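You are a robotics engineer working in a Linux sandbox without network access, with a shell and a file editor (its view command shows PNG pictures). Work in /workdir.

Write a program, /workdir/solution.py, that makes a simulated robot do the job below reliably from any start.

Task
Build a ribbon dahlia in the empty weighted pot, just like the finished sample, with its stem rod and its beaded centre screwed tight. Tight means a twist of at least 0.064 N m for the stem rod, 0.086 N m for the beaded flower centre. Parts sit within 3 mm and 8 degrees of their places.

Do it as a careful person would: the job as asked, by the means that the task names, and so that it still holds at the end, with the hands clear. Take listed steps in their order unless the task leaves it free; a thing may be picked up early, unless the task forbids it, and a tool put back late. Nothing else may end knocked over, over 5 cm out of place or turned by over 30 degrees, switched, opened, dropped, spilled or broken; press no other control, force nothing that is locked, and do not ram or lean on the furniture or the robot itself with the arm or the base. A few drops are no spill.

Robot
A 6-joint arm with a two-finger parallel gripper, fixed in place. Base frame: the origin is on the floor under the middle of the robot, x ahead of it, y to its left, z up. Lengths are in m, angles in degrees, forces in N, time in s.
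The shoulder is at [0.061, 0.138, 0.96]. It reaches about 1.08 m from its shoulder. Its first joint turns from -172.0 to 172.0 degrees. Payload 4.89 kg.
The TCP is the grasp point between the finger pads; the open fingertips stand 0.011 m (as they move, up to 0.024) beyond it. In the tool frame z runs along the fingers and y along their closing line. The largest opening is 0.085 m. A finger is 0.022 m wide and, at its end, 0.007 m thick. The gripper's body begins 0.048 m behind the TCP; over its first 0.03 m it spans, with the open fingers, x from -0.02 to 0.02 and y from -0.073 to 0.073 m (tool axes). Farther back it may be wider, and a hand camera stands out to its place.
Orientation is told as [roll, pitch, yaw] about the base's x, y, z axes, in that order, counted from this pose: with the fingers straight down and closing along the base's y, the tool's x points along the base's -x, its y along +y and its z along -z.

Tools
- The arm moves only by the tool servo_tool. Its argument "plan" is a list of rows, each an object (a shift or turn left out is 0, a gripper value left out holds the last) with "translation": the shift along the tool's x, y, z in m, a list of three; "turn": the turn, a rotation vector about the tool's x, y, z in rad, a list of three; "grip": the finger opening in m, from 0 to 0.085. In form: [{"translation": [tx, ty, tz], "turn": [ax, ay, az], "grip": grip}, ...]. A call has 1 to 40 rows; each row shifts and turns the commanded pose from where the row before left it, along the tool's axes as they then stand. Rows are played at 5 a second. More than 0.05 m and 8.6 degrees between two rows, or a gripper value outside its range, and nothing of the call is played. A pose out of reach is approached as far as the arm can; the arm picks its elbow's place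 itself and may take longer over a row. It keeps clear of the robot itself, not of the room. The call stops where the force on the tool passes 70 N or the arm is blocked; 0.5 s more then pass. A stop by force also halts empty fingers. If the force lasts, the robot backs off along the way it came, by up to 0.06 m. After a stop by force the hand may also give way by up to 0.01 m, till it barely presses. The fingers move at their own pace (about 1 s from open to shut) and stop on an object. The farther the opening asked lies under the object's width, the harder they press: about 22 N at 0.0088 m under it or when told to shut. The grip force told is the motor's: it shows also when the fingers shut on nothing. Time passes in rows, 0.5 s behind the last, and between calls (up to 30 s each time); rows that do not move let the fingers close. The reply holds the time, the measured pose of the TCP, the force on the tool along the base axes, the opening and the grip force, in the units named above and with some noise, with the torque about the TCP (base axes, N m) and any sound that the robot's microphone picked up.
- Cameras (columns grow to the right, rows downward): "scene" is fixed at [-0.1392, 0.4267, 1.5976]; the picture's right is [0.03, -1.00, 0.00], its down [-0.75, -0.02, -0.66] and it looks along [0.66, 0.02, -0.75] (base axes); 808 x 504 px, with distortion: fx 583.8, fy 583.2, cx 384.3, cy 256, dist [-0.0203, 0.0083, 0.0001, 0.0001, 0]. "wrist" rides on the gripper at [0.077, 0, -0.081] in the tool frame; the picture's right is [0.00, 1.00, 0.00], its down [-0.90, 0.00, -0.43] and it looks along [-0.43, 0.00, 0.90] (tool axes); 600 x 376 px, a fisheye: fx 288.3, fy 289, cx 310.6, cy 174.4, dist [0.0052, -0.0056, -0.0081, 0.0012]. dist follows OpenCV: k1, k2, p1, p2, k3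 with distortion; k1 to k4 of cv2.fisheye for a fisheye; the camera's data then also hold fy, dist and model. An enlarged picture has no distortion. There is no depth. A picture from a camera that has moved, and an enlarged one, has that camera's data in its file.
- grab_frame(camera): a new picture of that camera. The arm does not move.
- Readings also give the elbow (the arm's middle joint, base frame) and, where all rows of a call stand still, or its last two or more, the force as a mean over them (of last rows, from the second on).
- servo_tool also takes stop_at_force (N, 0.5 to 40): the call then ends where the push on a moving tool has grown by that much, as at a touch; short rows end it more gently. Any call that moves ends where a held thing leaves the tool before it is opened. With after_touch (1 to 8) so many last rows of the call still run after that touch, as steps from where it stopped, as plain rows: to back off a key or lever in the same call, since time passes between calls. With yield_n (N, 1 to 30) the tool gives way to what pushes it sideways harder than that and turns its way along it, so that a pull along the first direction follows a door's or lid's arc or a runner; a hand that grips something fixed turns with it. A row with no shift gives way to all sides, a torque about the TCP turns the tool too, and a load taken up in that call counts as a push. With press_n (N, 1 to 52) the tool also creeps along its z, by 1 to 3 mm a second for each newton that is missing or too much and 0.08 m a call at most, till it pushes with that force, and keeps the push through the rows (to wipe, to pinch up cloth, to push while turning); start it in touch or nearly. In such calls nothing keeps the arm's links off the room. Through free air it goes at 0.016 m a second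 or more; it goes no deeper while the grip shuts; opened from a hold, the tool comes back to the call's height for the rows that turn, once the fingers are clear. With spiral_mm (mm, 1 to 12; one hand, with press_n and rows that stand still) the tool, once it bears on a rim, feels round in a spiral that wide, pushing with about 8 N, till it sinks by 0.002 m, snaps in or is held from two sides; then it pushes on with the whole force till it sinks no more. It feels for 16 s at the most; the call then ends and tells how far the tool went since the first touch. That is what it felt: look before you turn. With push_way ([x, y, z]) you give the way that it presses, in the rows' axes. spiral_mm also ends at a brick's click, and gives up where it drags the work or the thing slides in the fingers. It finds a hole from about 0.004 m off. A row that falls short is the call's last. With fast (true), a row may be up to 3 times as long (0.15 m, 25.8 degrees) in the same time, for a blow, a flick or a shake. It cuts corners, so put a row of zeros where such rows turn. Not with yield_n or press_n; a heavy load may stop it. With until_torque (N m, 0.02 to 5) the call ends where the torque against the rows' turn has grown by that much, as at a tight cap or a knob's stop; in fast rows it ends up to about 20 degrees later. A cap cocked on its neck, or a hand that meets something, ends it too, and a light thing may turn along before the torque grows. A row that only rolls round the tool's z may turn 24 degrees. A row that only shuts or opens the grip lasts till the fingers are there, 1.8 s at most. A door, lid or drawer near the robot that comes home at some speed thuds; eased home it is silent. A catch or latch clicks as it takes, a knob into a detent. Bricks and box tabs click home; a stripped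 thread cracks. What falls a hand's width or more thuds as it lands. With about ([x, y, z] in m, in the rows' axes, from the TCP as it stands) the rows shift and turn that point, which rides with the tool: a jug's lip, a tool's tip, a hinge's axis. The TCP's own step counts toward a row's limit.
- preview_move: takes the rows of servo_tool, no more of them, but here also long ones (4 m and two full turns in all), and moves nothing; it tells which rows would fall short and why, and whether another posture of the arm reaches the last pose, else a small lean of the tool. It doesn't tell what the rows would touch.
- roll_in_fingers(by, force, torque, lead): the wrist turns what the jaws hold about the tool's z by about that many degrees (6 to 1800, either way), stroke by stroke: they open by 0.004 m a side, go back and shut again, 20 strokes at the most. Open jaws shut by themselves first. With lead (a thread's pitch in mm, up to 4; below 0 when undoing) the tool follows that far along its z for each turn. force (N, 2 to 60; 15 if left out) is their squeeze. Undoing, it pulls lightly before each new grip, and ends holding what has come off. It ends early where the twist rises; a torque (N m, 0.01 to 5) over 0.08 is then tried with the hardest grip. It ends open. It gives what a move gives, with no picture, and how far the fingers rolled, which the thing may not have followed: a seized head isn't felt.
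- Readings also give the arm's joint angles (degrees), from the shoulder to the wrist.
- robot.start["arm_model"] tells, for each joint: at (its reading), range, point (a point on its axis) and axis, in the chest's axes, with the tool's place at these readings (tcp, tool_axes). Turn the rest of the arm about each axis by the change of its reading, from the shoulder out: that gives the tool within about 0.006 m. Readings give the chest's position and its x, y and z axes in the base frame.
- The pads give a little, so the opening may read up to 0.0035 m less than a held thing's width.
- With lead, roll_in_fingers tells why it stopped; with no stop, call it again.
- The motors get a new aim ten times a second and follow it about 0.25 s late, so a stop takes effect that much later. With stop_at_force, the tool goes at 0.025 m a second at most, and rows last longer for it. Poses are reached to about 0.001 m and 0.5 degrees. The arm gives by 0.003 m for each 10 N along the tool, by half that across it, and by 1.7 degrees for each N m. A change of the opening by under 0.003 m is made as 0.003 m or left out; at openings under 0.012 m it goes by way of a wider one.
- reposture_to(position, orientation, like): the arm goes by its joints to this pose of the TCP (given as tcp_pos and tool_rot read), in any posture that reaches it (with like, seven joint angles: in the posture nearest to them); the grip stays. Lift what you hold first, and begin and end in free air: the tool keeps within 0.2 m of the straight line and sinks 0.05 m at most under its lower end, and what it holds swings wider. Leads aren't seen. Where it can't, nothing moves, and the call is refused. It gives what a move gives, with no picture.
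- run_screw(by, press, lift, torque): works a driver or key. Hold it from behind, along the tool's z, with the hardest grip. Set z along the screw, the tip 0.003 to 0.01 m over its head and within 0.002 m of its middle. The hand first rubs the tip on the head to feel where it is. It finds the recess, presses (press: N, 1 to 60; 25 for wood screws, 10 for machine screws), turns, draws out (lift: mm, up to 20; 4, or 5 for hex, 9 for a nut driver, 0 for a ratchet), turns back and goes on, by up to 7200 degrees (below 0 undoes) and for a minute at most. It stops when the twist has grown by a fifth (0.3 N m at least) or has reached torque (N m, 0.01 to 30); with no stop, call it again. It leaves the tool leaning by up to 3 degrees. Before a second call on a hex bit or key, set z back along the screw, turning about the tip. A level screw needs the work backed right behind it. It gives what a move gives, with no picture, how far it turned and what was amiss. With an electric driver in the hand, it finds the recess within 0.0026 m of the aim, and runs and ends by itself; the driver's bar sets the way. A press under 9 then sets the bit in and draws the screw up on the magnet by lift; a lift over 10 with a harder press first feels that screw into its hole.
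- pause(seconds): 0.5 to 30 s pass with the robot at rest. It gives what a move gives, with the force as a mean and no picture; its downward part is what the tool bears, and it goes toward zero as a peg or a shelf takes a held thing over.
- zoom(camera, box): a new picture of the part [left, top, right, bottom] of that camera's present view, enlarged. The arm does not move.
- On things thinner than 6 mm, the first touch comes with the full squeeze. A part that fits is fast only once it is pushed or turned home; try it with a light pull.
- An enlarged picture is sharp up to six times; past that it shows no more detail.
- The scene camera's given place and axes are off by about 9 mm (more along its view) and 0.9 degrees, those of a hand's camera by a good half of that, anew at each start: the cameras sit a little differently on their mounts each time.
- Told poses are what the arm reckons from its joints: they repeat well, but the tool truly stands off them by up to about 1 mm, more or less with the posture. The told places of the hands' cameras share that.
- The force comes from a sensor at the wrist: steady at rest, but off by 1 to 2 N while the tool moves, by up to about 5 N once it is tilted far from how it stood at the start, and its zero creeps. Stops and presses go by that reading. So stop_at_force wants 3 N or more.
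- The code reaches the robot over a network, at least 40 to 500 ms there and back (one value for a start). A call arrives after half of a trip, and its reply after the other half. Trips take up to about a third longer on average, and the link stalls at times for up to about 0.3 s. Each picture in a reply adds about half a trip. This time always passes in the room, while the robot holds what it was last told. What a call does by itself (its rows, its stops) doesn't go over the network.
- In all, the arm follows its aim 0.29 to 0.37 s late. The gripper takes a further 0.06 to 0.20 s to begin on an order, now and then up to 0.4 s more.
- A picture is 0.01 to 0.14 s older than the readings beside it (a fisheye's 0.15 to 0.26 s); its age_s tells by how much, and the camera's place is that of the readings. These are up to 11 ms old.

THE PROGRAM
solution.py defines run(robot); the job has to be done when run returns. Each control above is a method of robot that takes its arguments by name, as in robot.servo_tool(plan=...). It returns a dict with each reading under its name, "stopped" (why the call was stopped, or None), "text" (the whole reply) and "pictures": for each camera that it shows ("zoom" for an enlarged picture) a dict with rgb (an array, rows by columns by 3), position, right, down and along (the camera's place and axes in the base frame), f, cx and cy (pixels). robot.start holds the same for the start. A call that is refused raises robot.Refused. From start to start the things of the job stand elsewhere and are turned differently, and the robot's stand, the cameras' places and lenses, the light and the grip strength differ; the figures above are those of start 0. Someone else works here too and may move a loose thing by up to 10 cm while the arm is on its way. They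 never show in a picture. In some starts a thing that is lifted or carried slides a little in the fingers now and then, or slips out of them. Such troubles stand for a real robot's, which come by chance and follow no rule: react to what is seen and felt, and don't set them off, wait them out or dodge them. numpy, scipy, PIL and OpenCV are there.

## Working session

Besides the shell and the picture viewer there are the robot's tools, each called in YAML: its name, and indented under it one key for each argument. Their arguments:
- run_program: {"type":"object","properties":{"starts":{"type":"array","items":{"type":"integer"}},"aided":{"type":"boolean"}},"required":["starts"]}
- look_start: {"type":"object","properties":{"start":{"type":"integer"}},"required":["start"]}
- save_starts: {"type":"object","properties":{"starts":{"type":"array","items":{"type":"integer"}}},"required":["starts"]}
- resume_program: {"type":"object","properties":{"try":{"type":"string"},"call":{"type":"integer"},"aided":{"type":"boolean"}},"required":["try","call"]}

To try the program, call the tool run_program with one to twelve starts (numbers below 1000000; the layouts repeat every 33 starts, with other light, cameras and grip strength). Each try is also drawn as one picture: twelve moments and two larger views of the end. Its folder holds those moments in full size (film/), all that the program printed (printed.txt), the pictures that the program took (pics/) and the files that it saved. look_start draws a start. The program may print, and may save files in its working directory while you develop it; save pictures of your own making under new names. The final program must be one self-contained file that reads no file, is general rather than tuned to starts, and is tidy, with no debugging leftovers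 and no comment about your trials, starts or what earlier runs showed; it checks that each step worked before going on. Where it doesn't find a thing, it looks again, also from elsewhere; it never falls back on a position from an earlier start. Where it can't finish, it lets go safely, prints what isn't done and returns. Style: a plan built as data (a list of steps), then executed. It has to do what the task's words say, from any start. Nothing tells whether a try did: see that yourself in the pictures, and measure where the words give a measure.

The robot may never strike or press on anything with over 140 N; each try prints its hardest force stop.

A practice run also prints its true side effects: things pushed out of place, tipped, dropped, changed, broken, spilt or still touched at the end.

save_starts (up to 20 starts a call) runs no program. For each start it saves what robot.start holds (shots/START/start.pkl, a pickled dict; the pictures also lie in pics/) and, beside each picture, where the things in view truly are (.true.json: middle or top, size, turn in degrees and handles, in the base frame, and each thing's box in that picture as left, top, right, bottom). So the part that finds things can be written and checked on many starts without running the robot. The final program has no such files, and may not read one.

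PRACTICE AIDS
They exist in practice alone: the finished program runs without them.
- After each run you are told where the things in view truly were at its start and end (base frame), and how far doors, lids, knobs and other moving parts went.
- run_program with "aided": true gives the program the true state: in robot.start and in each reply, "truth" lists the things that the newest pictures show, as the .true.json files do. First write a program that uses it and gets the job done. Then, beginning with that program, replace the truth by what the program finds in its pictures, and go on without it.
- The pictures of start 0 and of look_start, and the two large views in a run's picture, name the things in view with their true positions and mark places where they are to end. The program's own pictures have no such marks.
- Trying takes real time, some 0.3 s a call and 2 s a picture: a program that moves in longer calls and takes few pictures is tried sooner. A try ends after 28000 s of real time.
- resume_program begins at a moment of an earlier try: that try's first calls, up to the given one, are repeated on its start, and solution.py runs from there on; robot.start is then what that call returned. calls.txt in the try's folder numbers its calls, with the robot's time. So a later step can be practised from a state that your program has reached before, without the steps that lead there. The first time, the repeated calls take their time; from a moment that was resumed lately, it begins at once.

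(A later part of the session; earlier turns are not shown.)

```bash
cd /workdir && cat dev/spy.py dev/brief.sh; ls runs/032_start461; cat runs/032_start461/printed.txt
```

```text
# ---- development harness
import time as _time, pickle as _pickle, traceback as _tb, sys as _sys
_T={'truth':[], 'time':0,'n':0}; _IM=[]; _LOG=[]
def _r(v,k=1e3,d=1): return (np.round(np.asarray(v)*k,d)+0).tolist()
class _Robot:
    def __init__(s,r): s.r=r; s.start=r.start; s.Refused=r.Refused
    def __getattr__(s,n):
        def f(**k):
            _T['n']+=1
            o=getattr(s.r,n)(**k)
            if o.get('truth'): _T['truth']=o['truth']
            if 'time' in o: _T['time']=o['time']
            for p in o.get('pictures',{}).values(): p['call']=_T['n']
            extra=[l for l in o['text'].split('\n') if 'sound' in l.lower() or 'heard' in l.lower()]
            st=o.get('stopped') or ''
            if 'as much as' in st and not extra: print('    [%d] touch'%_T['n'],o.get('tcp_pos'))
            elif st or extra: print('!! [%d t%.0f]'%(_T['n'],_T['time']),st[:110],extra,o.get('tcp_pos'),o.get('ft_force'),o.get('grip_width'))
            return o
        return f
_locate=locate
def locate(views,shape,guesses,reach,belief=None):
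    pl,su=_locate(views,shape,guesses,reach,belief)
    who=_sys._getframe(1).f_code.co_name
    if who=='seen_again': who=_sys._getframe(2).f_code.co_name
    tr=''
    if _T['truth']:
        t=min(_T['truth'],key=lambda t:norm((np.array(t['centre'])-pl.top)*[1,1,0.3]))
        tr='| %s d%s z%s tilt %s'%(t['name'][:12],_r((np.array(t['centre'])-pl.top)[:2]),t.get('foot_top_z'),t.get('tilt'))
    if who!='measure_mount' or su<0.75: print('   %3d %-11s c%d su %.2f top %s tilt %.1f off %s'%(len(_IM),who,_T['n'],su,_r(pl.top),pl.tilt,_r(pl.top-guesses[0].top)),tr)
    _LOG.append((who,[(v.picture['call'],v.tool.p,v.tool.R,v.eye,v.axes) for v in views],pl.top,pl.axis,su))
    for v in views:
        px=drawn(shape,pl,v)[1]; lo,hi=px.min(0),px.max(0); c=(lo+hi)/2; h=max((hi-lo).max()*0.6,0.016*v.scale(pl.top)); k=200/(2*h)
        M=np.array([[k,0,100-k*c[0]],[0,k,100-k*c[1]]]); im=cv2.warpAffine(cv2.GaussianBlur(v.rgb,(0,0),max(0.3,0.4/k)),M,(200,200))
        for p in px[::2]:
            q=np.clip(M@[*p,1],-1000,1000); cv2.circle(im,(int(q[0]*16),int(q[1]*16)),10,(0,255,255),-1,cv2.LINE_AA,4)
        cv2.putText(im,'%d %s %.2f'%(len(_IM),who[:9],su),(2,12),0,0.42,(255,255,0),1,cv2.LINE_AA); _IM.append(im)
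    return pl,su
def _wrap(cls,name,show):
    g=getattr(cls,name)
    def f(s,*a,**k):
        n=_T['n']; r=g(s,*a,**k); _T['took']=_T['n']-n; show(s,a,r); return r
    setattr(cls,name,f)
_wrap(Hand,'choose_grasp',lambda s,a,r:print('   grasp',a[0].name,'FALLEN'*a[1].fallen,'turned %.0f lean %.0f'%(lean_and_yaw(r[0])[1]-heading(a[1].placed.top),np.degrees(np.arcsin(-a[1].placed.seen_from(r[0]).axis[0])))))
_wrap(Hand,'lift',lambda s,a,r:print('   lifted width',s.arm.width,'held',_r(s.held.top),_r(s.held.axis,1,2)))
_wrap(Hand,'check_hold',lambda s,a,r:r>0.002 and print('   hold moved %.1f'%(r*1e3),s.kind.name,'width',s.arm.width,'held',_r(s.held.top),_r(s.held.axis,1,2)))
_wrap(Bench,'measure_mount',lambda s,a,r:print('   mount',_r(s.camera.mount[:3]),_r(np.degrees(s.camera.mount[3:]),1,2),'pot',_r(s.pot),'bearing',s.bearing,{k:_r(v[0][:2],1,3) for k,v in s.space.things.items()}))
_wrap(Builder,'feel_for_rod',lambda s,a,r:print('   felt',r,'calls',_T['took'],'depth %.1f'%(1e3*s.depth()),_SP.pop(0) if _SP else '',_SP.clear() or ''))
_wrap(Builder,'see_leaves',lambda s,a,r:print('   leaves %.0f wanted %.0f'%(r%180,s.leaves%180),_flower(s)))
_SP=[]
_wrap(Builder,'side_push',lambda s,a,r:_SP.append('%.1f@%.0f'%(norm(r),bearing_of(r))))
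def _eased(s,a,r): print('   eased d%.0f'%(1e3*s.depth()),' '.join(_SP)); _SP.clear()
_wrap(Builder,'ease',_eased)
_wrap(Builder,'holds_fast',lambda s,a,r:print('   fast',r,'calls',_T['took'],'depth %.1f'%(1e3*s.depth())))
_TW=[]
_wrap(Builder,'turn_held',lambda s,a,r:_TW.append('%.0f:%.0f/%.0f'%(a[1],r*1e3,s.arm.load_since(a[0],s.bench.pot)[0])+('(%s)'%_flower(s).split()[0][4:-2] if a[1]>30 and _flower(s) else '')))
def _flush(s,a,r):
    if _TW: print('   twists to %.0f'%s.wound,' '.join(_TW)); _TW.clear()
_wrap(Builder,'screw',_flush)
def _flower(b):
    if b.bench.pot is None: return ''
    return ' '.join('%s:%s'%(t['name'].split()[-1][:3],t.get('yaw')) for t in _T['truth'] if norm((np.array(t['centre'])-b.bench.pot)[:2])<0.01 and t['name'].split()[-1] in('pot','rod','collar'))
def _announce(step):
    def f(b,*d):
        _T['b']=b; print('== %s (call %d, t %.0f)'%(step.name,_T['n'],_T['time']),_flower(b)); step.action(b,*d)
    return replace(step,action=f)
PLAN=[_announce(s) for s in PLAN]
_run=run
def run(robot):
    import builtins, io
    out=open('log.txt','w'); _p=builtins.print; short=[]
    def pr(*a,**k):
        line_=' '.join(str(x) for x in a); out.write(line_+'\n'); out.flush()
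        if not line_.startswith((' ','==')): _p('c%d'%_T['n'],line_[:140])
    globals()['print']=pr
    try: _run(_Robot(robot))
    except Exception: pr(' '+_tb.format_exc()); _p(_tb.format_exc()[-600:])
    _pickle.dump(_LOG,open('log.pkl','wb'))
    for n in range(0,len(_IM),60):
        ims=_IM[n:n+60]; ims+=[ims[0]*0]*(-len(ims)%10)
        cv2.imwrite('fits%d.jpg'%(n//60),np.vstack([np.hstack(ims[i:i+10]) for i in range(0,len(ims),10)])[:,:,::-1])
#!/bin/sh
# brief log: steps, troubles, twists, grasp, weak fits
for r in "$@"; do echo "#### $r"; awk '/ su /{ if ($5+0<0.55) print substr($0,1,150); next } /touch/{next} /lifted/{next} {print substr($0,1,260)}' /workdir/runs/$r/log.txt; done
calls.txt
film
film.png
pics
printed.txt
solution.py
slide the large petal ring on the rod: the fingers closed to 0 mm, which is not the large petal ring
The dahlia is built.
```

```bash
cd /workdir && cat runs/03[01]_*/log.txt | grep "  grasp" | sed -E 's/turned.*lean/lean/' | awk '{print $NF}' | sort -n | uniq -c; cat runs/03[01]_*/log.txt | grep "  grasp" | awk '$NF>=25 || $NF<=-25' | cut -c1-100; cat dev/t_lie.py dev/t_lie2.py; cat dev/sub.py
```

```text
      1 -30
      4 -25
      1 -20
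      6 -15
      9 -10
      6 -5
    112 0
      9 5
     22 10
     21 15
      4 20
     18 25
   grasp stem sleeve turned 0 lean 25
   grasp leaf collar turned -30 lean -25
   grasp stem sleeve turned 0 lean 25
   grasp stem sleeve turned 0 lean 25
   grasp stem sleeve turned 0 lean 25
   grasp leaf collar turned -40 lean -25
   grasp smallest petal ring turned -20 lean -25
   grasp stem sleeve turned 0 lean 25
   grasp smallest petal ring turned -20 lean -30
   grasp stem sleeve turned 0 lean 25
   grasp stem sleeve turned 0 lean 25
   grasp stem sleeve turned 0 lean 25
   grasp smallest petal ring turned 0 lean -25
   grasp stem sleeve turned 0 lean 25
   grasp stem sleeve turned 0 lean 25
   grasp stem sleeve turned 0 lean 25
   grasp stem sleeve turned 0 lean 25
   grasp stem sleeve turned 0 lean 25
   grasp stem sleeve turned 0 lean 25
   grasp stem sleeve turned -20 lean 25
   grasp stem sleeve turned 0 lean 25
   grasp stem sleeve turned 0 lean 25
   grasp stem sleeve turned 0 lean 25
from data import *
globals().update(load_src())
class A: pass
def builder(pot,samp,stack):
    b=Builder.__new__(Builder); b.arm=A(); b.space=Space(b.arm,0.76+LOW_THINGS); b.bench=A(); b.bench.pot=np.array([*pot,0.812]); b.bench.height=0.76
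    b.hand=Hand(b.arm,None,b.space,b.bench); b.stack=stack; b.note_flower(); b.space.put('sample',samp,(FLOWER_RADIUS+0.01,0.0,0.812+FLOWER_HEIGHT)); return b
def why(b,pose,opening):
    m,r=body_balls(pose,opening)
    if not reachable(pose):
        last,middle,first=wrist_joints(pose)
        return 'R' if norm(first-SHOULDER)>=MAX_STRETCH else 'r' if abs(pose.R[:,2]@unit(middle-first))<0.85 else 's'
    if (b.space.gaps(m,('floor','flower'))-r).min()<=0.008: return 'T'
    h=m[4:,2]-r[4:]
    if h.min()<=b.space.floor-0.019: return 'F' if np.argmin(h)<6 else 'W'
    return '.'
if __name__=='__main__':
  for kind,xy,z,stack,tilt in ((SLEEVE,(0.647,0.464),0.7845,[ROD],90),(SLEEVE,(0.697,0.412),0.7845,[ROD],90),(CENTRE,(0.80,0.244),0.79,[ROD,SLEEVE,COLLAR,SLEEVE,COLLAR,CALYX,LARGEST,LARGE,MEDIUM,SMALL,SMALLEST],80),(ROD,(0.897,0.322),0.787,[],92)):
    b=builder((0.594,0.595),(0.838,0.632),stack); mid=np.array([*xy,z])
    print(kind.name,'pick by bearing -180..170 | yaws at pot')
    for slant in (45,35,25,15,0,-15):
        s=''
        for t in range(-180,180,10):
            w=heading(mid)+t; ax=turn(toward(w+90),tilt)@UP; pl=Placed(mid+kind.on_side.middle*ax,ax); pose=kind.on_side.grasp(pl,slant)
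            s+=max(why(b,p,kind.opening) for p in (pose,pose.shifted(0.02*UP),pose.backed(0.05)))
        held=pl.seen_from(pose)
        print('%3d'%slant,s,[int(y-heading(b.bench.pot)) for y in sorted(b.yaws(kind,held,spare=0.006))])
exec(open('t_lie.py').read().split("if __name__")[0])
b=builder((0.594,0.595),(0.838,0.632),[ROD]); kind=SLEEVE
for slant in (35,30,25,20,15):
    pl=Placed(np.array([0.65,0.46,0.7845]),toward(30)); held=pl.seen_from(kind.on_side.grasp(pl,slant))
    out=heading(b.bench.pot); wd=b.way_down(kind,held)
    print(slant,round(wd,3),[''.join(why(b,b.hand.pose_for(b.tip-d*UP,out+t,kind,held),kind.opening) for t in range(-90,91,30)) for d in (wd,wd-0.02,wd-0.04,wd-0.06)])
def sub(p,*pairs):
    s=open(p).read()
    for a,b in pairs:
        assert s.count(a)==1,(p,s.count(a),a)
        s=s.replace(a,b)
    open(p,'w').write(s)
def between(p,a,b,new):
    s=open(p).read(); i=s.index(a); j=s.index(b,i) if b else len(s)
    open(p,'w').write(s[:i]+new+s[j:])
```

```bash
cd /workdir && tail -25 runs/039_start441/solution.py; grep -v -E "touch|inspect " runs/039_start441/log.txt | cut -c1-200 | head -70
```

```text
def _go_on(b,names,first=1):
    for step in names:
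        for b.attempt in range(first,ATTEMPTS):
            try:
                step.action(b,*step.details); break
            except Trouble as t:
                print(step.name,t)
                with suppress(Trouble): b.recover(t)
        else: b.give_up(); print('GAVE UP'); return False
        first=0
    return True

_topple1=_topple
def _topple(b,*a,**k):
    for _ in range(3):
        try: return _topple1(b,*a,**k)
        except Trouble as t: print('helper',t); b.recover(t)

def _run(robot):
    b=_builder(robot,[594.0,594.5,812.8],([-1.1,-0.5,-1.1],[0.21,0.86,0.21]),np.array([0.838,0.632,0]),[ROD],2200)
    _topple(b,SLEEVE,70)
    if not _go_on(b,PLAN[4:6]): return
    _topple(b,SLEEVE,-20)
    _go_on(b,PLAN[6:9])
   grasp stem sleeve  turned 0 lean 20
     2 take        c25 su 0.94 top [651.4, 446.0, 800.4] tilt 0.2 off [0.5, 0.3, -0.8] | stem sleeve d[-0.4, -1.0] z[0.778, 0.8] tilt 0
   lifted width 0.0127 held [0.1, 0.0, 12.7] [-0.34, 0.0, -0.94]
   toppled [([0.642, 0.461, 0.785], 90), ([0.682, 0.406, 0.789], 0)]
== slide the stem sleeve on the rod (call 36, t 440) pot:-62.0 rod:107.0
     5 inspect_fallen c46 su 0.92 top [642.8, 462.3, 784.9] tilt 90.0 off [2.9, 3.6, -4.9] | stem sleeve d[-0.8, -1.3] z[0.776, 0.793] tilt 90
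   grasp stem sleeve FALLEN turned -102 lean 45
     7 take        c49 su 0.93 top [642.7, 462.3, 784.3] tilt 89.1 off [-0.1, -0.1, -0.5] | stem sleeve d[-0.7, -1.3] z[0.776, 0.793] tilt 90
   lifted width 0.0127 held [-11.7, 0.0, 16.4] [-0.71, 0.0, -0.71]
     8 sight_mouth c54 su 0.78 top [594.9, 596.0, 988.8] tilt 0.1 off [0.9, 1.5, 0.0] | stem rod d[-0.9, -1.0] z[0.804, 0.988] tilt 0
     9 check_hold  c56 su 0.82 top [593.3, 595.5, 1028.0] tilt 2.9 off [-1.7, -1.0, 1.9] | stem sleeve d[1.7, 0.5] z[1.005, 1.027] tilt 180
   hold moved 2.7 stem sleeve width 0.0127 held [-11.7, 0.2, 13.7] [-0.71, 0.0, -0.71]
   felt True calls 73 depth 10.8 0.3@90 
   eased d11 1.4@-176 0.6@145
   eased d152 3.7@26 0.3@116
    10 see_on_pot  c150 su 0.85 top [593.8, 595.8, 847.2] tilt 0.1 off [-1.0, -0.2, -1.6] | stem sleeve d[0.2, -0.8] z[0.826, 0.848] tilt 180
== slide the leaf collar on the rod (call 150, t 589) pot:-61.0 rod:107.0
   grasp leaf collar  turned -60 lean -0
    14 take        c159 su 0.85 top [730.3, 329.3, 791.9] tilt 0.1 off [0.3, -0.3, -0.5] | leaf collar d[-0.3, -0.3] z[0.778, 0.792] tilt 0
   lifted width 0.014 held [-0.8, 0.0, 16.2] [0.01, 0.0, -1.0]
    15 sight_mouth c164 su 0.61 top [597.1, 595.2, 988.8] tilt 0.3 off [3.3, -0.6, 0.0] | stem rod d[-3.1, -0.2] z[0.804, 0.988] tilt 0
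    16 check_hold  c166 su 0.62 top [596.8, 594.8, 1017.2] tilt 0.8 off [1.0, -0.3, -1.0] | leaf collar d[-0.8, 0.2] z[1.003, 1.018] tilt 1
   felt True calls 11 depth 9.3 0.4@172 
   eased d9 0.1@-135
   eased d72 0.4@-21
    17 see_on_pot  c192 su 0.86 top [594.1, 595.8, 861.4] tilt 0.0 off [-3.0, 0.6, -1.4] | leaf collar d[-0.1, -0.8] z[0.848, 0.862] tilt 0
   leaves 134 wanted 129 pot:-61.0 col:-45.0 rod:107.0
   grasp stem sleeve  turned -10 lean 20
    21 take        c204 su 0.95 top [682.5, 406.7, 800.5] tilt 0.3 off [0.3, 0.1, -0.7] | stem sleeve d[-0.5, -0.7] z[0.778, 0.8] tilt 0
   lifted width 0.0127 held [-0.5, 0.0, 13.9] [-0.34, 0.0, -0.94]
helper the arm did not get there (out of reach)
helper no stem sleeve is to be seen
helper no stem sleeve is to be seen
== slide the stem sleeve on the rod (call 673, t 1367) pot:-61.0 col:-45.0 rod:107.0
   136 inspect_fallen c696 su 0.94 top [697.7, 412.0, 785.0] tilt 91.1 off [6.1, -2.5, -4.8] | stem sleeve d[0.3, -1.0] z[0.776, 0.793] tilt 90
   grasp stem sleeve FALLEN turned -11 lean 66
   138 take        c700 su 0.97 top [697.8, 411.9, 783.6] tilt 91.2 off [0.1, 0.0, -1.4] | stem sleeve d[0.2, -0.9] z[0.776, 0.793] tilt 90
!! [703 t1411] stopped in row 5: the held thing left the tool; the commanded pose is now the measured one [] [0.7031, 0.4131, 0.8566] [1.3, -0.1, -0.1] 0.0
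slide the stem sleeve on the rod the arm did not get there (stopped in row 5: the held thing left the tool; the commanded pose is now the measured one)
== slide the stem sleeve on the rod (call 705, t 1414) pot:-61.0 col:-45.0 rod:107.0
   141 inspect_fallen c715 su 0.93 top [700.0, 406.9, 784.9] tilt 91.2 off [-1.9, -2.2, -4.9] | stem sleeve d[0.0, -0.9] z[0.778, 0.791] tilt 90
   grasp stem sleeve FALLEN turned -14 lean 66
   143 take        c718 su 0.97 top [700.1, 406.9, 783.9] tilt 91.4 off [0.0, 0.0, -1.0] | stem sleeve d[-0.1, -0.9] z[0.778, 0.791] tilt 90
   lifted width 0.0127 held [-14.3, 0.0, 17.8] [-0.91, 0.0, -0.41]
   144 sight_mouth c723 su 0.71 top [598.5, 601.7, 988.8] tilt 0.1 off [4.4, 5.9, 0.0] | stem rod d[-4.5, -6.7] z[0.804, 0.988] tilt 0
   145 check_hold  c725 su 0.58 top [595.7, 599.8, 1028.0] tilt 17.7 off [-2.4, -2.1, 1.3] | stem sleeve d[2.3, 2.2] z[1.004, 1.027] tilt 1
   hold moved 4.2 stem sleeve width 0.0127 held [-14.3, -0.1, 14.4] [-0.75, 0.01, -0.66]
   146 check_hold  c727 su 0.54 top [598.7, 602.0, 1026.5] tilt 1.6 off [0.1, 0.1, 0.3] | stem sleeve d[-0.7, 0.0] z[1.001, 1.026] tilt 16
   felt False calls 74 depth 0.1 1.8@37 
slide the stem sleeve on the rod the stem sleeve does not go on the rod
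== slide the stem sleeve on the rod (call 806, t 1532) pot:-61.0 col:-45.0 rod:107.0
   147 sight_mouth c808 su 0.82 top [594.8, 596.3, 988.8] tilt 0.1 off [-3.7, -5.5, 0.0] | stem rod d[-0.8, -1.3] z[0.804, 0.988] tilt 0
   148 check_hold  c810 su 0.54 top [594.3, 596.2, 1025.7] tilt 1.5 off [0.0, 0.1, 0.0] | stem sleeve d[-1.3, -0.2] z[1.0, 1.025] tilt 17
   felt True calls 60 depth 8.8 1.5@74 
   eased d9 0.7@102 0.7@39 0.7@171
   eased d117 2.5@66 0.9@151 0.5@146
   149 see_on_pot  c896 su 0.26 top [597.4, 597.6, 900.1] tilt 0.0 off [2.6, 1.4, 15.3] | stem rod d[-11.4, -7.6] z[0.804, 0.988] tilt 0
   151 see_on_pot  c900 su 0.72 top [586.3, 591.1, 862.1] tilt 0.0 off [-8.5, -5.1, -22.7] | leaf collar d[-0.3, -1.1] z[0.848, 0.862] tilt 0
slide the stem sleeve on the rod the stem sleeve is not on the rod
== slide the stem sleeve on the rod (call 901, t 1645) pot:-59.0 col:-38.0 rod:109.0
   155 inspect_fallen c913 su 0.23 top [730.9, 375.4, 780.7] tilt 94.3 off [23.5, 1.3, -9.1] | leaf collar d[23.1, -0.4] z[0.778, 0.792] tilt 0
   159 inspect_fallen c923 su 0.35 top [786.0, 374.8, 784.7] tilt 88.8 off [-5.4, -6.8, -5.1] | stem parts b d[-14.0, 7.2] z[0.76, 0.778] tilt 0
   163 inspect_fallen c933 su 0.34 top [752.6, 380.2, 779.6] tilt 88.3 off [3.0, 3.7, -10.2] | leaf collar d[1.4, -5.2] z[0.778, 0.792] tilt 0
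   167 inspect_fallen c947 su 0.24 top [874.4, 463.5, 815.6] tilt 88.5 off [-10.7, -9.6, 25.8] | sponge d[62.6, 6.5] zNone tilt None
   171 inspect_fallen c959 su 0.37 top [407.9, 626.9, 789.1] tilt 90.6 off [3.2, 9.9, -0.7] | calyx d[12.1, -1.9] z[0.778, 0.793] tilt 0
   175 inspect_fallen c969 su 0.37 top [413.2, 614.3, 793.3] tilt 95.0 off [-8.0, 6.3, 3.5] | calyx d[6.8, 10.7] z[0.778, 0.793] tilt 0
   179 inspect_fallen c979 su 0.37 top [428.5, 615.8, 792.5] tilt 90.7 off [-7.7, -1.2, 2.7] | calyx d[-8.5, 9.2] z[0.778, 0.793] tilt 0
   183 inspect_fallen c989 su 0.47 top [412.2, 637.7, 791.0] tilt 91.6 off [-4.5, -4.8, 1.2] | calyx d[7.8, -12.7] z[0.778, 0.793] tilt 0
   187 inspect_fallen c1012 su 0.23 top [714.5, 369.7, 786.0] tilt 91.6 off [6.7, -2.2, -3.8] | leaf collar d[39.5, 5.3] z[0.778, 0.792] tilt 0
   191 inspect_fallen c1022 su 0.30 top [785.5, 374.8, 784.8] tilt 90.3 off [-6.3, -6.1, -5.0] | stem parts b d[-13.5, 7.2] z[0.76, 0.778] tilt 0
```

```bash
cd /workdir/dev && cp -r ../src src_fallen0 && python t_lie.py
```

```text
stem sleeve pick by bearing -180..170 | yaws at pot
 45 rrr...........RRRRRRRRRRR.........rr [-90, -75, -60, -45, -30, -15, 0, 15, 30, 45, 60, 75, 90, 105]
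 35 rr.............RRTRRRTR............r [-90, -75, -60, -45, -30, -15, 0, 15, 30, 45, 60, 75, 90]
 25 rr.................................r [-45, -30, -15, 0, 15, 30, 45]
 15 rr.................................r [-45, -30, -15, 0, 15, 30]
  0 rrr...............................rr [-30, -15, 0, 15, 30]
-15 rrr...............................rr []
stem sleeve pick by bearing -180..170 | yaws at pot
 45 rrr..........RRRRRRRRRRRT.........rr [-90, -75, -60, -45, -30, -15, 0, 15, 30, 45, 60, 75, 90, 105]
 35 rr.............RRRRRRRTT...........r [-90, -75, -60, -45, -30, -15, 0, 15, 30, 45, 60, 75, 90]
 25 rr.................................r [-45, -30, -15, 0, 15, 30, 45]
 15 rr.................................r [-45, -30, -15, 0, 15, 30]
  0 rrr...............................rr []
-15 rrr...............................rr []
beaded centre pick by bearing -180..170 | yaws at pot
 45 rrr..........RRRRRRRRRRRRR........rr [-90, -80, -70, -60, -50, -40, -30, -20, -10, 0, 10, 20, 30, 40, 50, 60, 70, 80, 90, 100, 110]
 35 rr............RRRRRRRRRRR..........r [-90, -80, -70, -60, -50, -40, -30, -20, -10, 0, 10, 20, 30, 40, 50, 60, 70, 80, 90, 100]
 25 rr...............RRRRR.............r [-90, -80, -70, -60, -50, -40, -30, -20, -10, 0, 10, 20, 30, 40, 50, 60, 70, 80, 90, 100]
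 15 rr.................................r [-50, -40, -30, -20, -10, 0, 10, 20, 30, 40, 50, 100]
  0 rrr...............................rr [-40, -30, -20, -10, 0, 10, 20, 30, 40]
-15 rrr...............................rr [-40, -30, -20, -10, 0, 10, 20, 30, 40]
stem rod pick by bearing -180..170 | yaws at pot
 45 rrr.......RRRRRRRRRRRRRRRRRRRT....rr [-100, -90, -80, -70, -60, -50, -40, -30, -20, -10, 0, 10, 20, 30, 40, 50, 60, 70, 80, 90, 100, 110]
 35 rr........RRRRRRRRRRRRRRRRRRR......r [-90, -80, -70, -60, -50, -40, -30, -20, -10, 0, 10, 20, 30, 40, 50, 60, 70, 80, 90, 100, 110]
 25 rr........RRRRRRRRRRRRRRRRRRR......r [-50, -40, -30, -20, -10, 0, 10, 20, 30, 40, 50, 100]
 15 rr........RRRRRRRRRRRRRRRRRR.......r []
  0 rr.........RRRRRRRRRRRRRRRRR.......r []
-15 RRRRRRRRR.....................RRRRRR []
```

```bash
cd /workdir && cat src/d_outline.py | sed -n 1,185p
```

```text
# --------------------------------------------------------------------------- outlines

@dataclass(frozen=True)
class Shape:
    """The edges that a round thing shows. Depths count down from its top."""
    rims: tuple = ()        # whole circles: radius, depth
    arcs: tuple = ()        # circles that show only toward the eye: radius, depth
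    sides: tuple = ()       # cylinders: radius, depth from, depth to
    balls: tuple = ()       # radius, depth
    shown: float = 180.0    # how far round the rims show, to either side of the eye
    grain: float = 0.0004   # the finest detail that is matched


def outline(shape, placed, eye):
    """Points on the visible edges, as offsets from the top, and the edges' directions."""
    axis, sight = placed.axis, eye - placed.top
    aside = sight - (sight @ axis) * axis
    near = unit(aside + 1e-9 * across(axis)[0])
    left = np.cross(axis, near)
    offsets, directions = [], []

    def circle(middle, radius, first, second, half_turn):
        count = int(np.clip(radius * half_turn / shape.grain * 0.8, 8, 60))
        angle = half_turn * (2 * (np.arange(count)[:, None] + 0.5) / count - 1)
        offsets.append(middle + radius * (np.cos(angle) * first + np.sin(angle) * second))
        directions.append(np.cos(angle) * second - np.sin(angle) * first)

    for radius, depth in shape.rims:
        circle(-depth * axis, radius, near, left, np.radians(shape.shown))
    for radius, depth in shape.arcs:
        circle(-depth * axis, radius, near, left, np.radians(65))
    for radius, start, end in shape.sides:
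        seen = (end - start) * norm(aside) / norm(sight)
        count = int(min(30, 0.4 * seen / shape.grain))
        lead = min(0.9, radius / max(norm(aside), 1e-9))
        for side in (-1, 1):
            edge = radius * (lead * near + side * np.sqrt(1 - lead ** 2) * left)
            offsets.append(edge - np.linspace(start, end, count)[:, None] * axis)
            directions.append(np.tile(axis, (count, 1)))
    for radius, depth in shape.balls:
        line_of_sight = unit(sight + depth * axis)
        circle(-depth * axis, radius, np.cross(line_of_sight, left), left, np.radians(140))
    return np.vstack(offsets), np.vstack(directions)


def drawn(shape, placed, view):
    """The outline in a picture: offsets from the top, pixels and the edges' normals."""
    offsets, directions = outline(shape, placed, view.eye)
    pixels = view.pixels(placed.top + offsets)
    along = unit(view.pixels(placed.top + offsets + 1e-5 * directions) - pixels)
    return offsets, pixels, along[:, ::-1] * [1, -1]


def doubled(normals):
    """Directions with their angle doubled, so that opposite ones are alike."""
    x, y = normals[..., 0], normals[..., 1]
    return np.stack([x * x - y * y, 2 * x * y], axis=-1)


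class EdgeMap:
    """The edges of an enlarged picture, at the grain of a shape that stands at a point."""

    def __init__(self, view, shape, point):
        self.view, self.shape = view, shape
        self.grain = max(1.0, shape.grain * view.scale(point))
        tones = np.sqrt(view.rgb.astype(np.float32) / 255)
        self.smooth = cv2.GaussianBlur(tones, (0, 0), max(0.8, 0.35 * self.grain))
        small = cv2.resize(self.smooth, None, fx=1 / self.grain, fy=1 / self.grain,
                           interpolation=cv2.INTER_AREA)
        slope = np.stack([cv2.Sobel(small, cv2.CV_32F, *order) / 8 for order in ((1, 0), (0, 1))], -1)
        power = (slope ** 2).sum(axis=(2, 3))
        faint = 3 * np.quantile(power, 0.3) + 4e-5
        self.field = (doubled(slope).sum(axis=2) / (power + faint)[..., None]).astype(np.float32)

    def shrunk(self, pixels):
        return (pixels + 0.5) / self.grain - 0.5

    def support(self, placed):
        """How well the picture's edges run along the outline, from 0 to 1."""
        _, pixels, normals = drawn(self.shape, placed, self.view)
        found = sample(self.field, self.shrunk(pixels)[None])[0]
        return float(np.mean((found * doubled(normals)).sum(axis=1) * self.view.inside(pixels)))

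    def matches(self, guess, reach):
        """The best few shifts of a guess across the picture, as support and ray to the top."""
        _, pixels, normals = drawn(self.shape, guess, self.view)
        top = self.view.pixels(guess.top)
        spots = np.rint((pixels - top) / self.grain).astype(int)
        low = spots.min(axis=0)
        stencil = np.zeros((*(spots.max(axis=0) - low + 1)[::-1], 2), np.float32)
        np.add.at(stencil, tuple((spots - low).T[::-1]), doubled(normals) / len(spots))
        span = int(np.ceil(reach * self.view.scale(guess.top) / self.grain))
        middle = np.rint(self.shrunk(top))
        corner = middle + low - span
        window = cv2.warpAffine(self.field, np.array([[1, 0, -corner[0]], [0, 1, -corner[1]]]),
                                (stencil.shape[1] + 2 * span, stencil.shape[0] + 2 * span))
        scores = cv2.matchTemplate(window, stencil, cv2.TM_CCORR)
        found = []
        for _ in range(3):
            _, score, _, spot = cv2.minMaxLoc(scores)
            cv2.circle(scores, spot, 5, -1.0, -1)
            found.append((score, self.view.ray((middle + spot - span + 0.5) * self.grain - 0.5)))
        return found

    def edges_near(self, placed, reach):
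        """For outline points: their offsets, the nearest edge pixels, normals and weights."""
        offsets, pixels, normals = drawn(self.shape, placed, self.view)
        steps = np.linspace(-reach, reach, 25) * self.grain
        spots = pixels[:, None] + steps[:, None] * normals[:, None]
        half = 0.25 * self.grain * normals[:, None]
        strength = norm(sample(self.smooth, spots + half) - sample(self.smooth, spots - half))
        peaks = (strength[:, 1:-1] >= strength[:, :-2]) & (strength[:, 1:-1] > strength[:, 2:])
        nearness = np.exp(-1.5 * (steps[1:-1] / steps[-1]) ** 2)
        best = np.argmax(np.sqrt(strength[:, 1:-1]) * peaks * nearness, axis=1)
        rows = np.arange(len(pixels))
        before, at, after = (strength[rows, best + k] for k in range(3))
        fine = 0.5 * (after - before) / np.maximum(2 * at - before - after, 1e-6)
        shift = steps[best + 1] + np.clip(fine, -0.5, 0.5) * (steps[1] - steps[0])
        edges = pixels + shift[:, None] * normals
        weights = peaks[rows, best] * self.view.inside(edges) * at / (at + 0.01)
        return offsets, edges, normals, weights


def meeting_point(eyes, rays):
    """The point nearest to some rays, and by how much the farthest one misses it."""
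    planes = [np.eye(3) - np.outer(ray, ray) for ray in rays]
    point = np.linalg.solve(sum(planes), sum(plane @ eye for plane, eye in zip(planes, eyes)))
    return point, max(norm(plane @ (point - eye)) for plane, eye in zip(planes, eyes))


def fitted(maps, placed, belief):
    """Draws an outline onto the edges of the pictures. belief gives misfits to what is known."""
    for reach in (2.5, 1.8, 1.2, 1.0):
        found = [edge_map.edges_near(placed, reach) for edge_map in maps]
        sideways = np.array(across(placed.axis))

        def moved(x):
            spin = rotation(x[3:] @ sideways)
            return Placed(placed.top + x[:3], spin @ placed.axis), spin

        def misfits(x):
            trial, spin = moved(x)
            parts = [belief(trial)]
            for edge_map, (offsets, edges, normals, weights) in zip(maps, found):
                gap = ((edge_map.view.pixels(trial.top + offsets @ spin.T) - edges) * normals).sum(axis=1)
                gap = gap / (0.2 * reach * edge_map.grain)
                parts.append(weights * np.sign(gap) * np.sqrt(np.log1p(gap ** 2)))
            return np.concatenate(parts)

        placed = moved(least_squares(misfits, np.zeros(5), x_scale=[1e-3] * 3 + [0.05] * 2,
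                                     max_nfev=12).x)[0]
    return placed


def near_to(guess, shift, angle):
    """A belief that a thing lies within about a shift and an angle of a guess."""
    return lambda placed: np.concatenate([(placed.top - guess.top) / shift,
                                          (placed.axis - guess.axis) / np.radians(angle)])


def locate(views, shape, guesses, reach, belief=None):
    """Finds a shape within reach of one of some guesses; returns its place and its support."""
    maps = [EdgeMap(view, shape, guesses[0].top) for view in views]
    eyes = [view.eye for view in views]
    trials = []
    for guess in guesses:
        for found in product(*(edge_map.matches(guess, reach) for edge_map in maps)):
            scores, rays = zip(*found)
            if len(views) == 1:
                top, miss = eyes[0] + rays[0] * norm(guess.top - eyes[0]), 0.0
            else:
                top, miss = meeting_point(eyes, rays)
            if miss < 0.002 and norm(top - guess.top) < 2 * reach + 0.01:
                trials.append((np.mean(scores), Placed(top, guess.axis)))
    results, tried = [(-1.0, guesses[0], 0.0)], []
    for _, trial in sorted(trials, key=lambda entry: -entry[0]):
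        if len(tried) < 4 and all(norm(trial.top - other.top) > 0.002
                                  or angle_between(trial.axis, other.axis) > 15 for other in tried):
            tried.append(trial)
            placed = fitted(maps, trial, belief or near_to(trial, 0.01, 15))
            support = float(np.mean([edge_map.support(placed) for edge_map in maps]))
            results.append((support - (0.02 * norm(belief(placed)) if belief else 0.0), placed, support))
    return max(results, key=lambda entry: entry[0])[1:]
```

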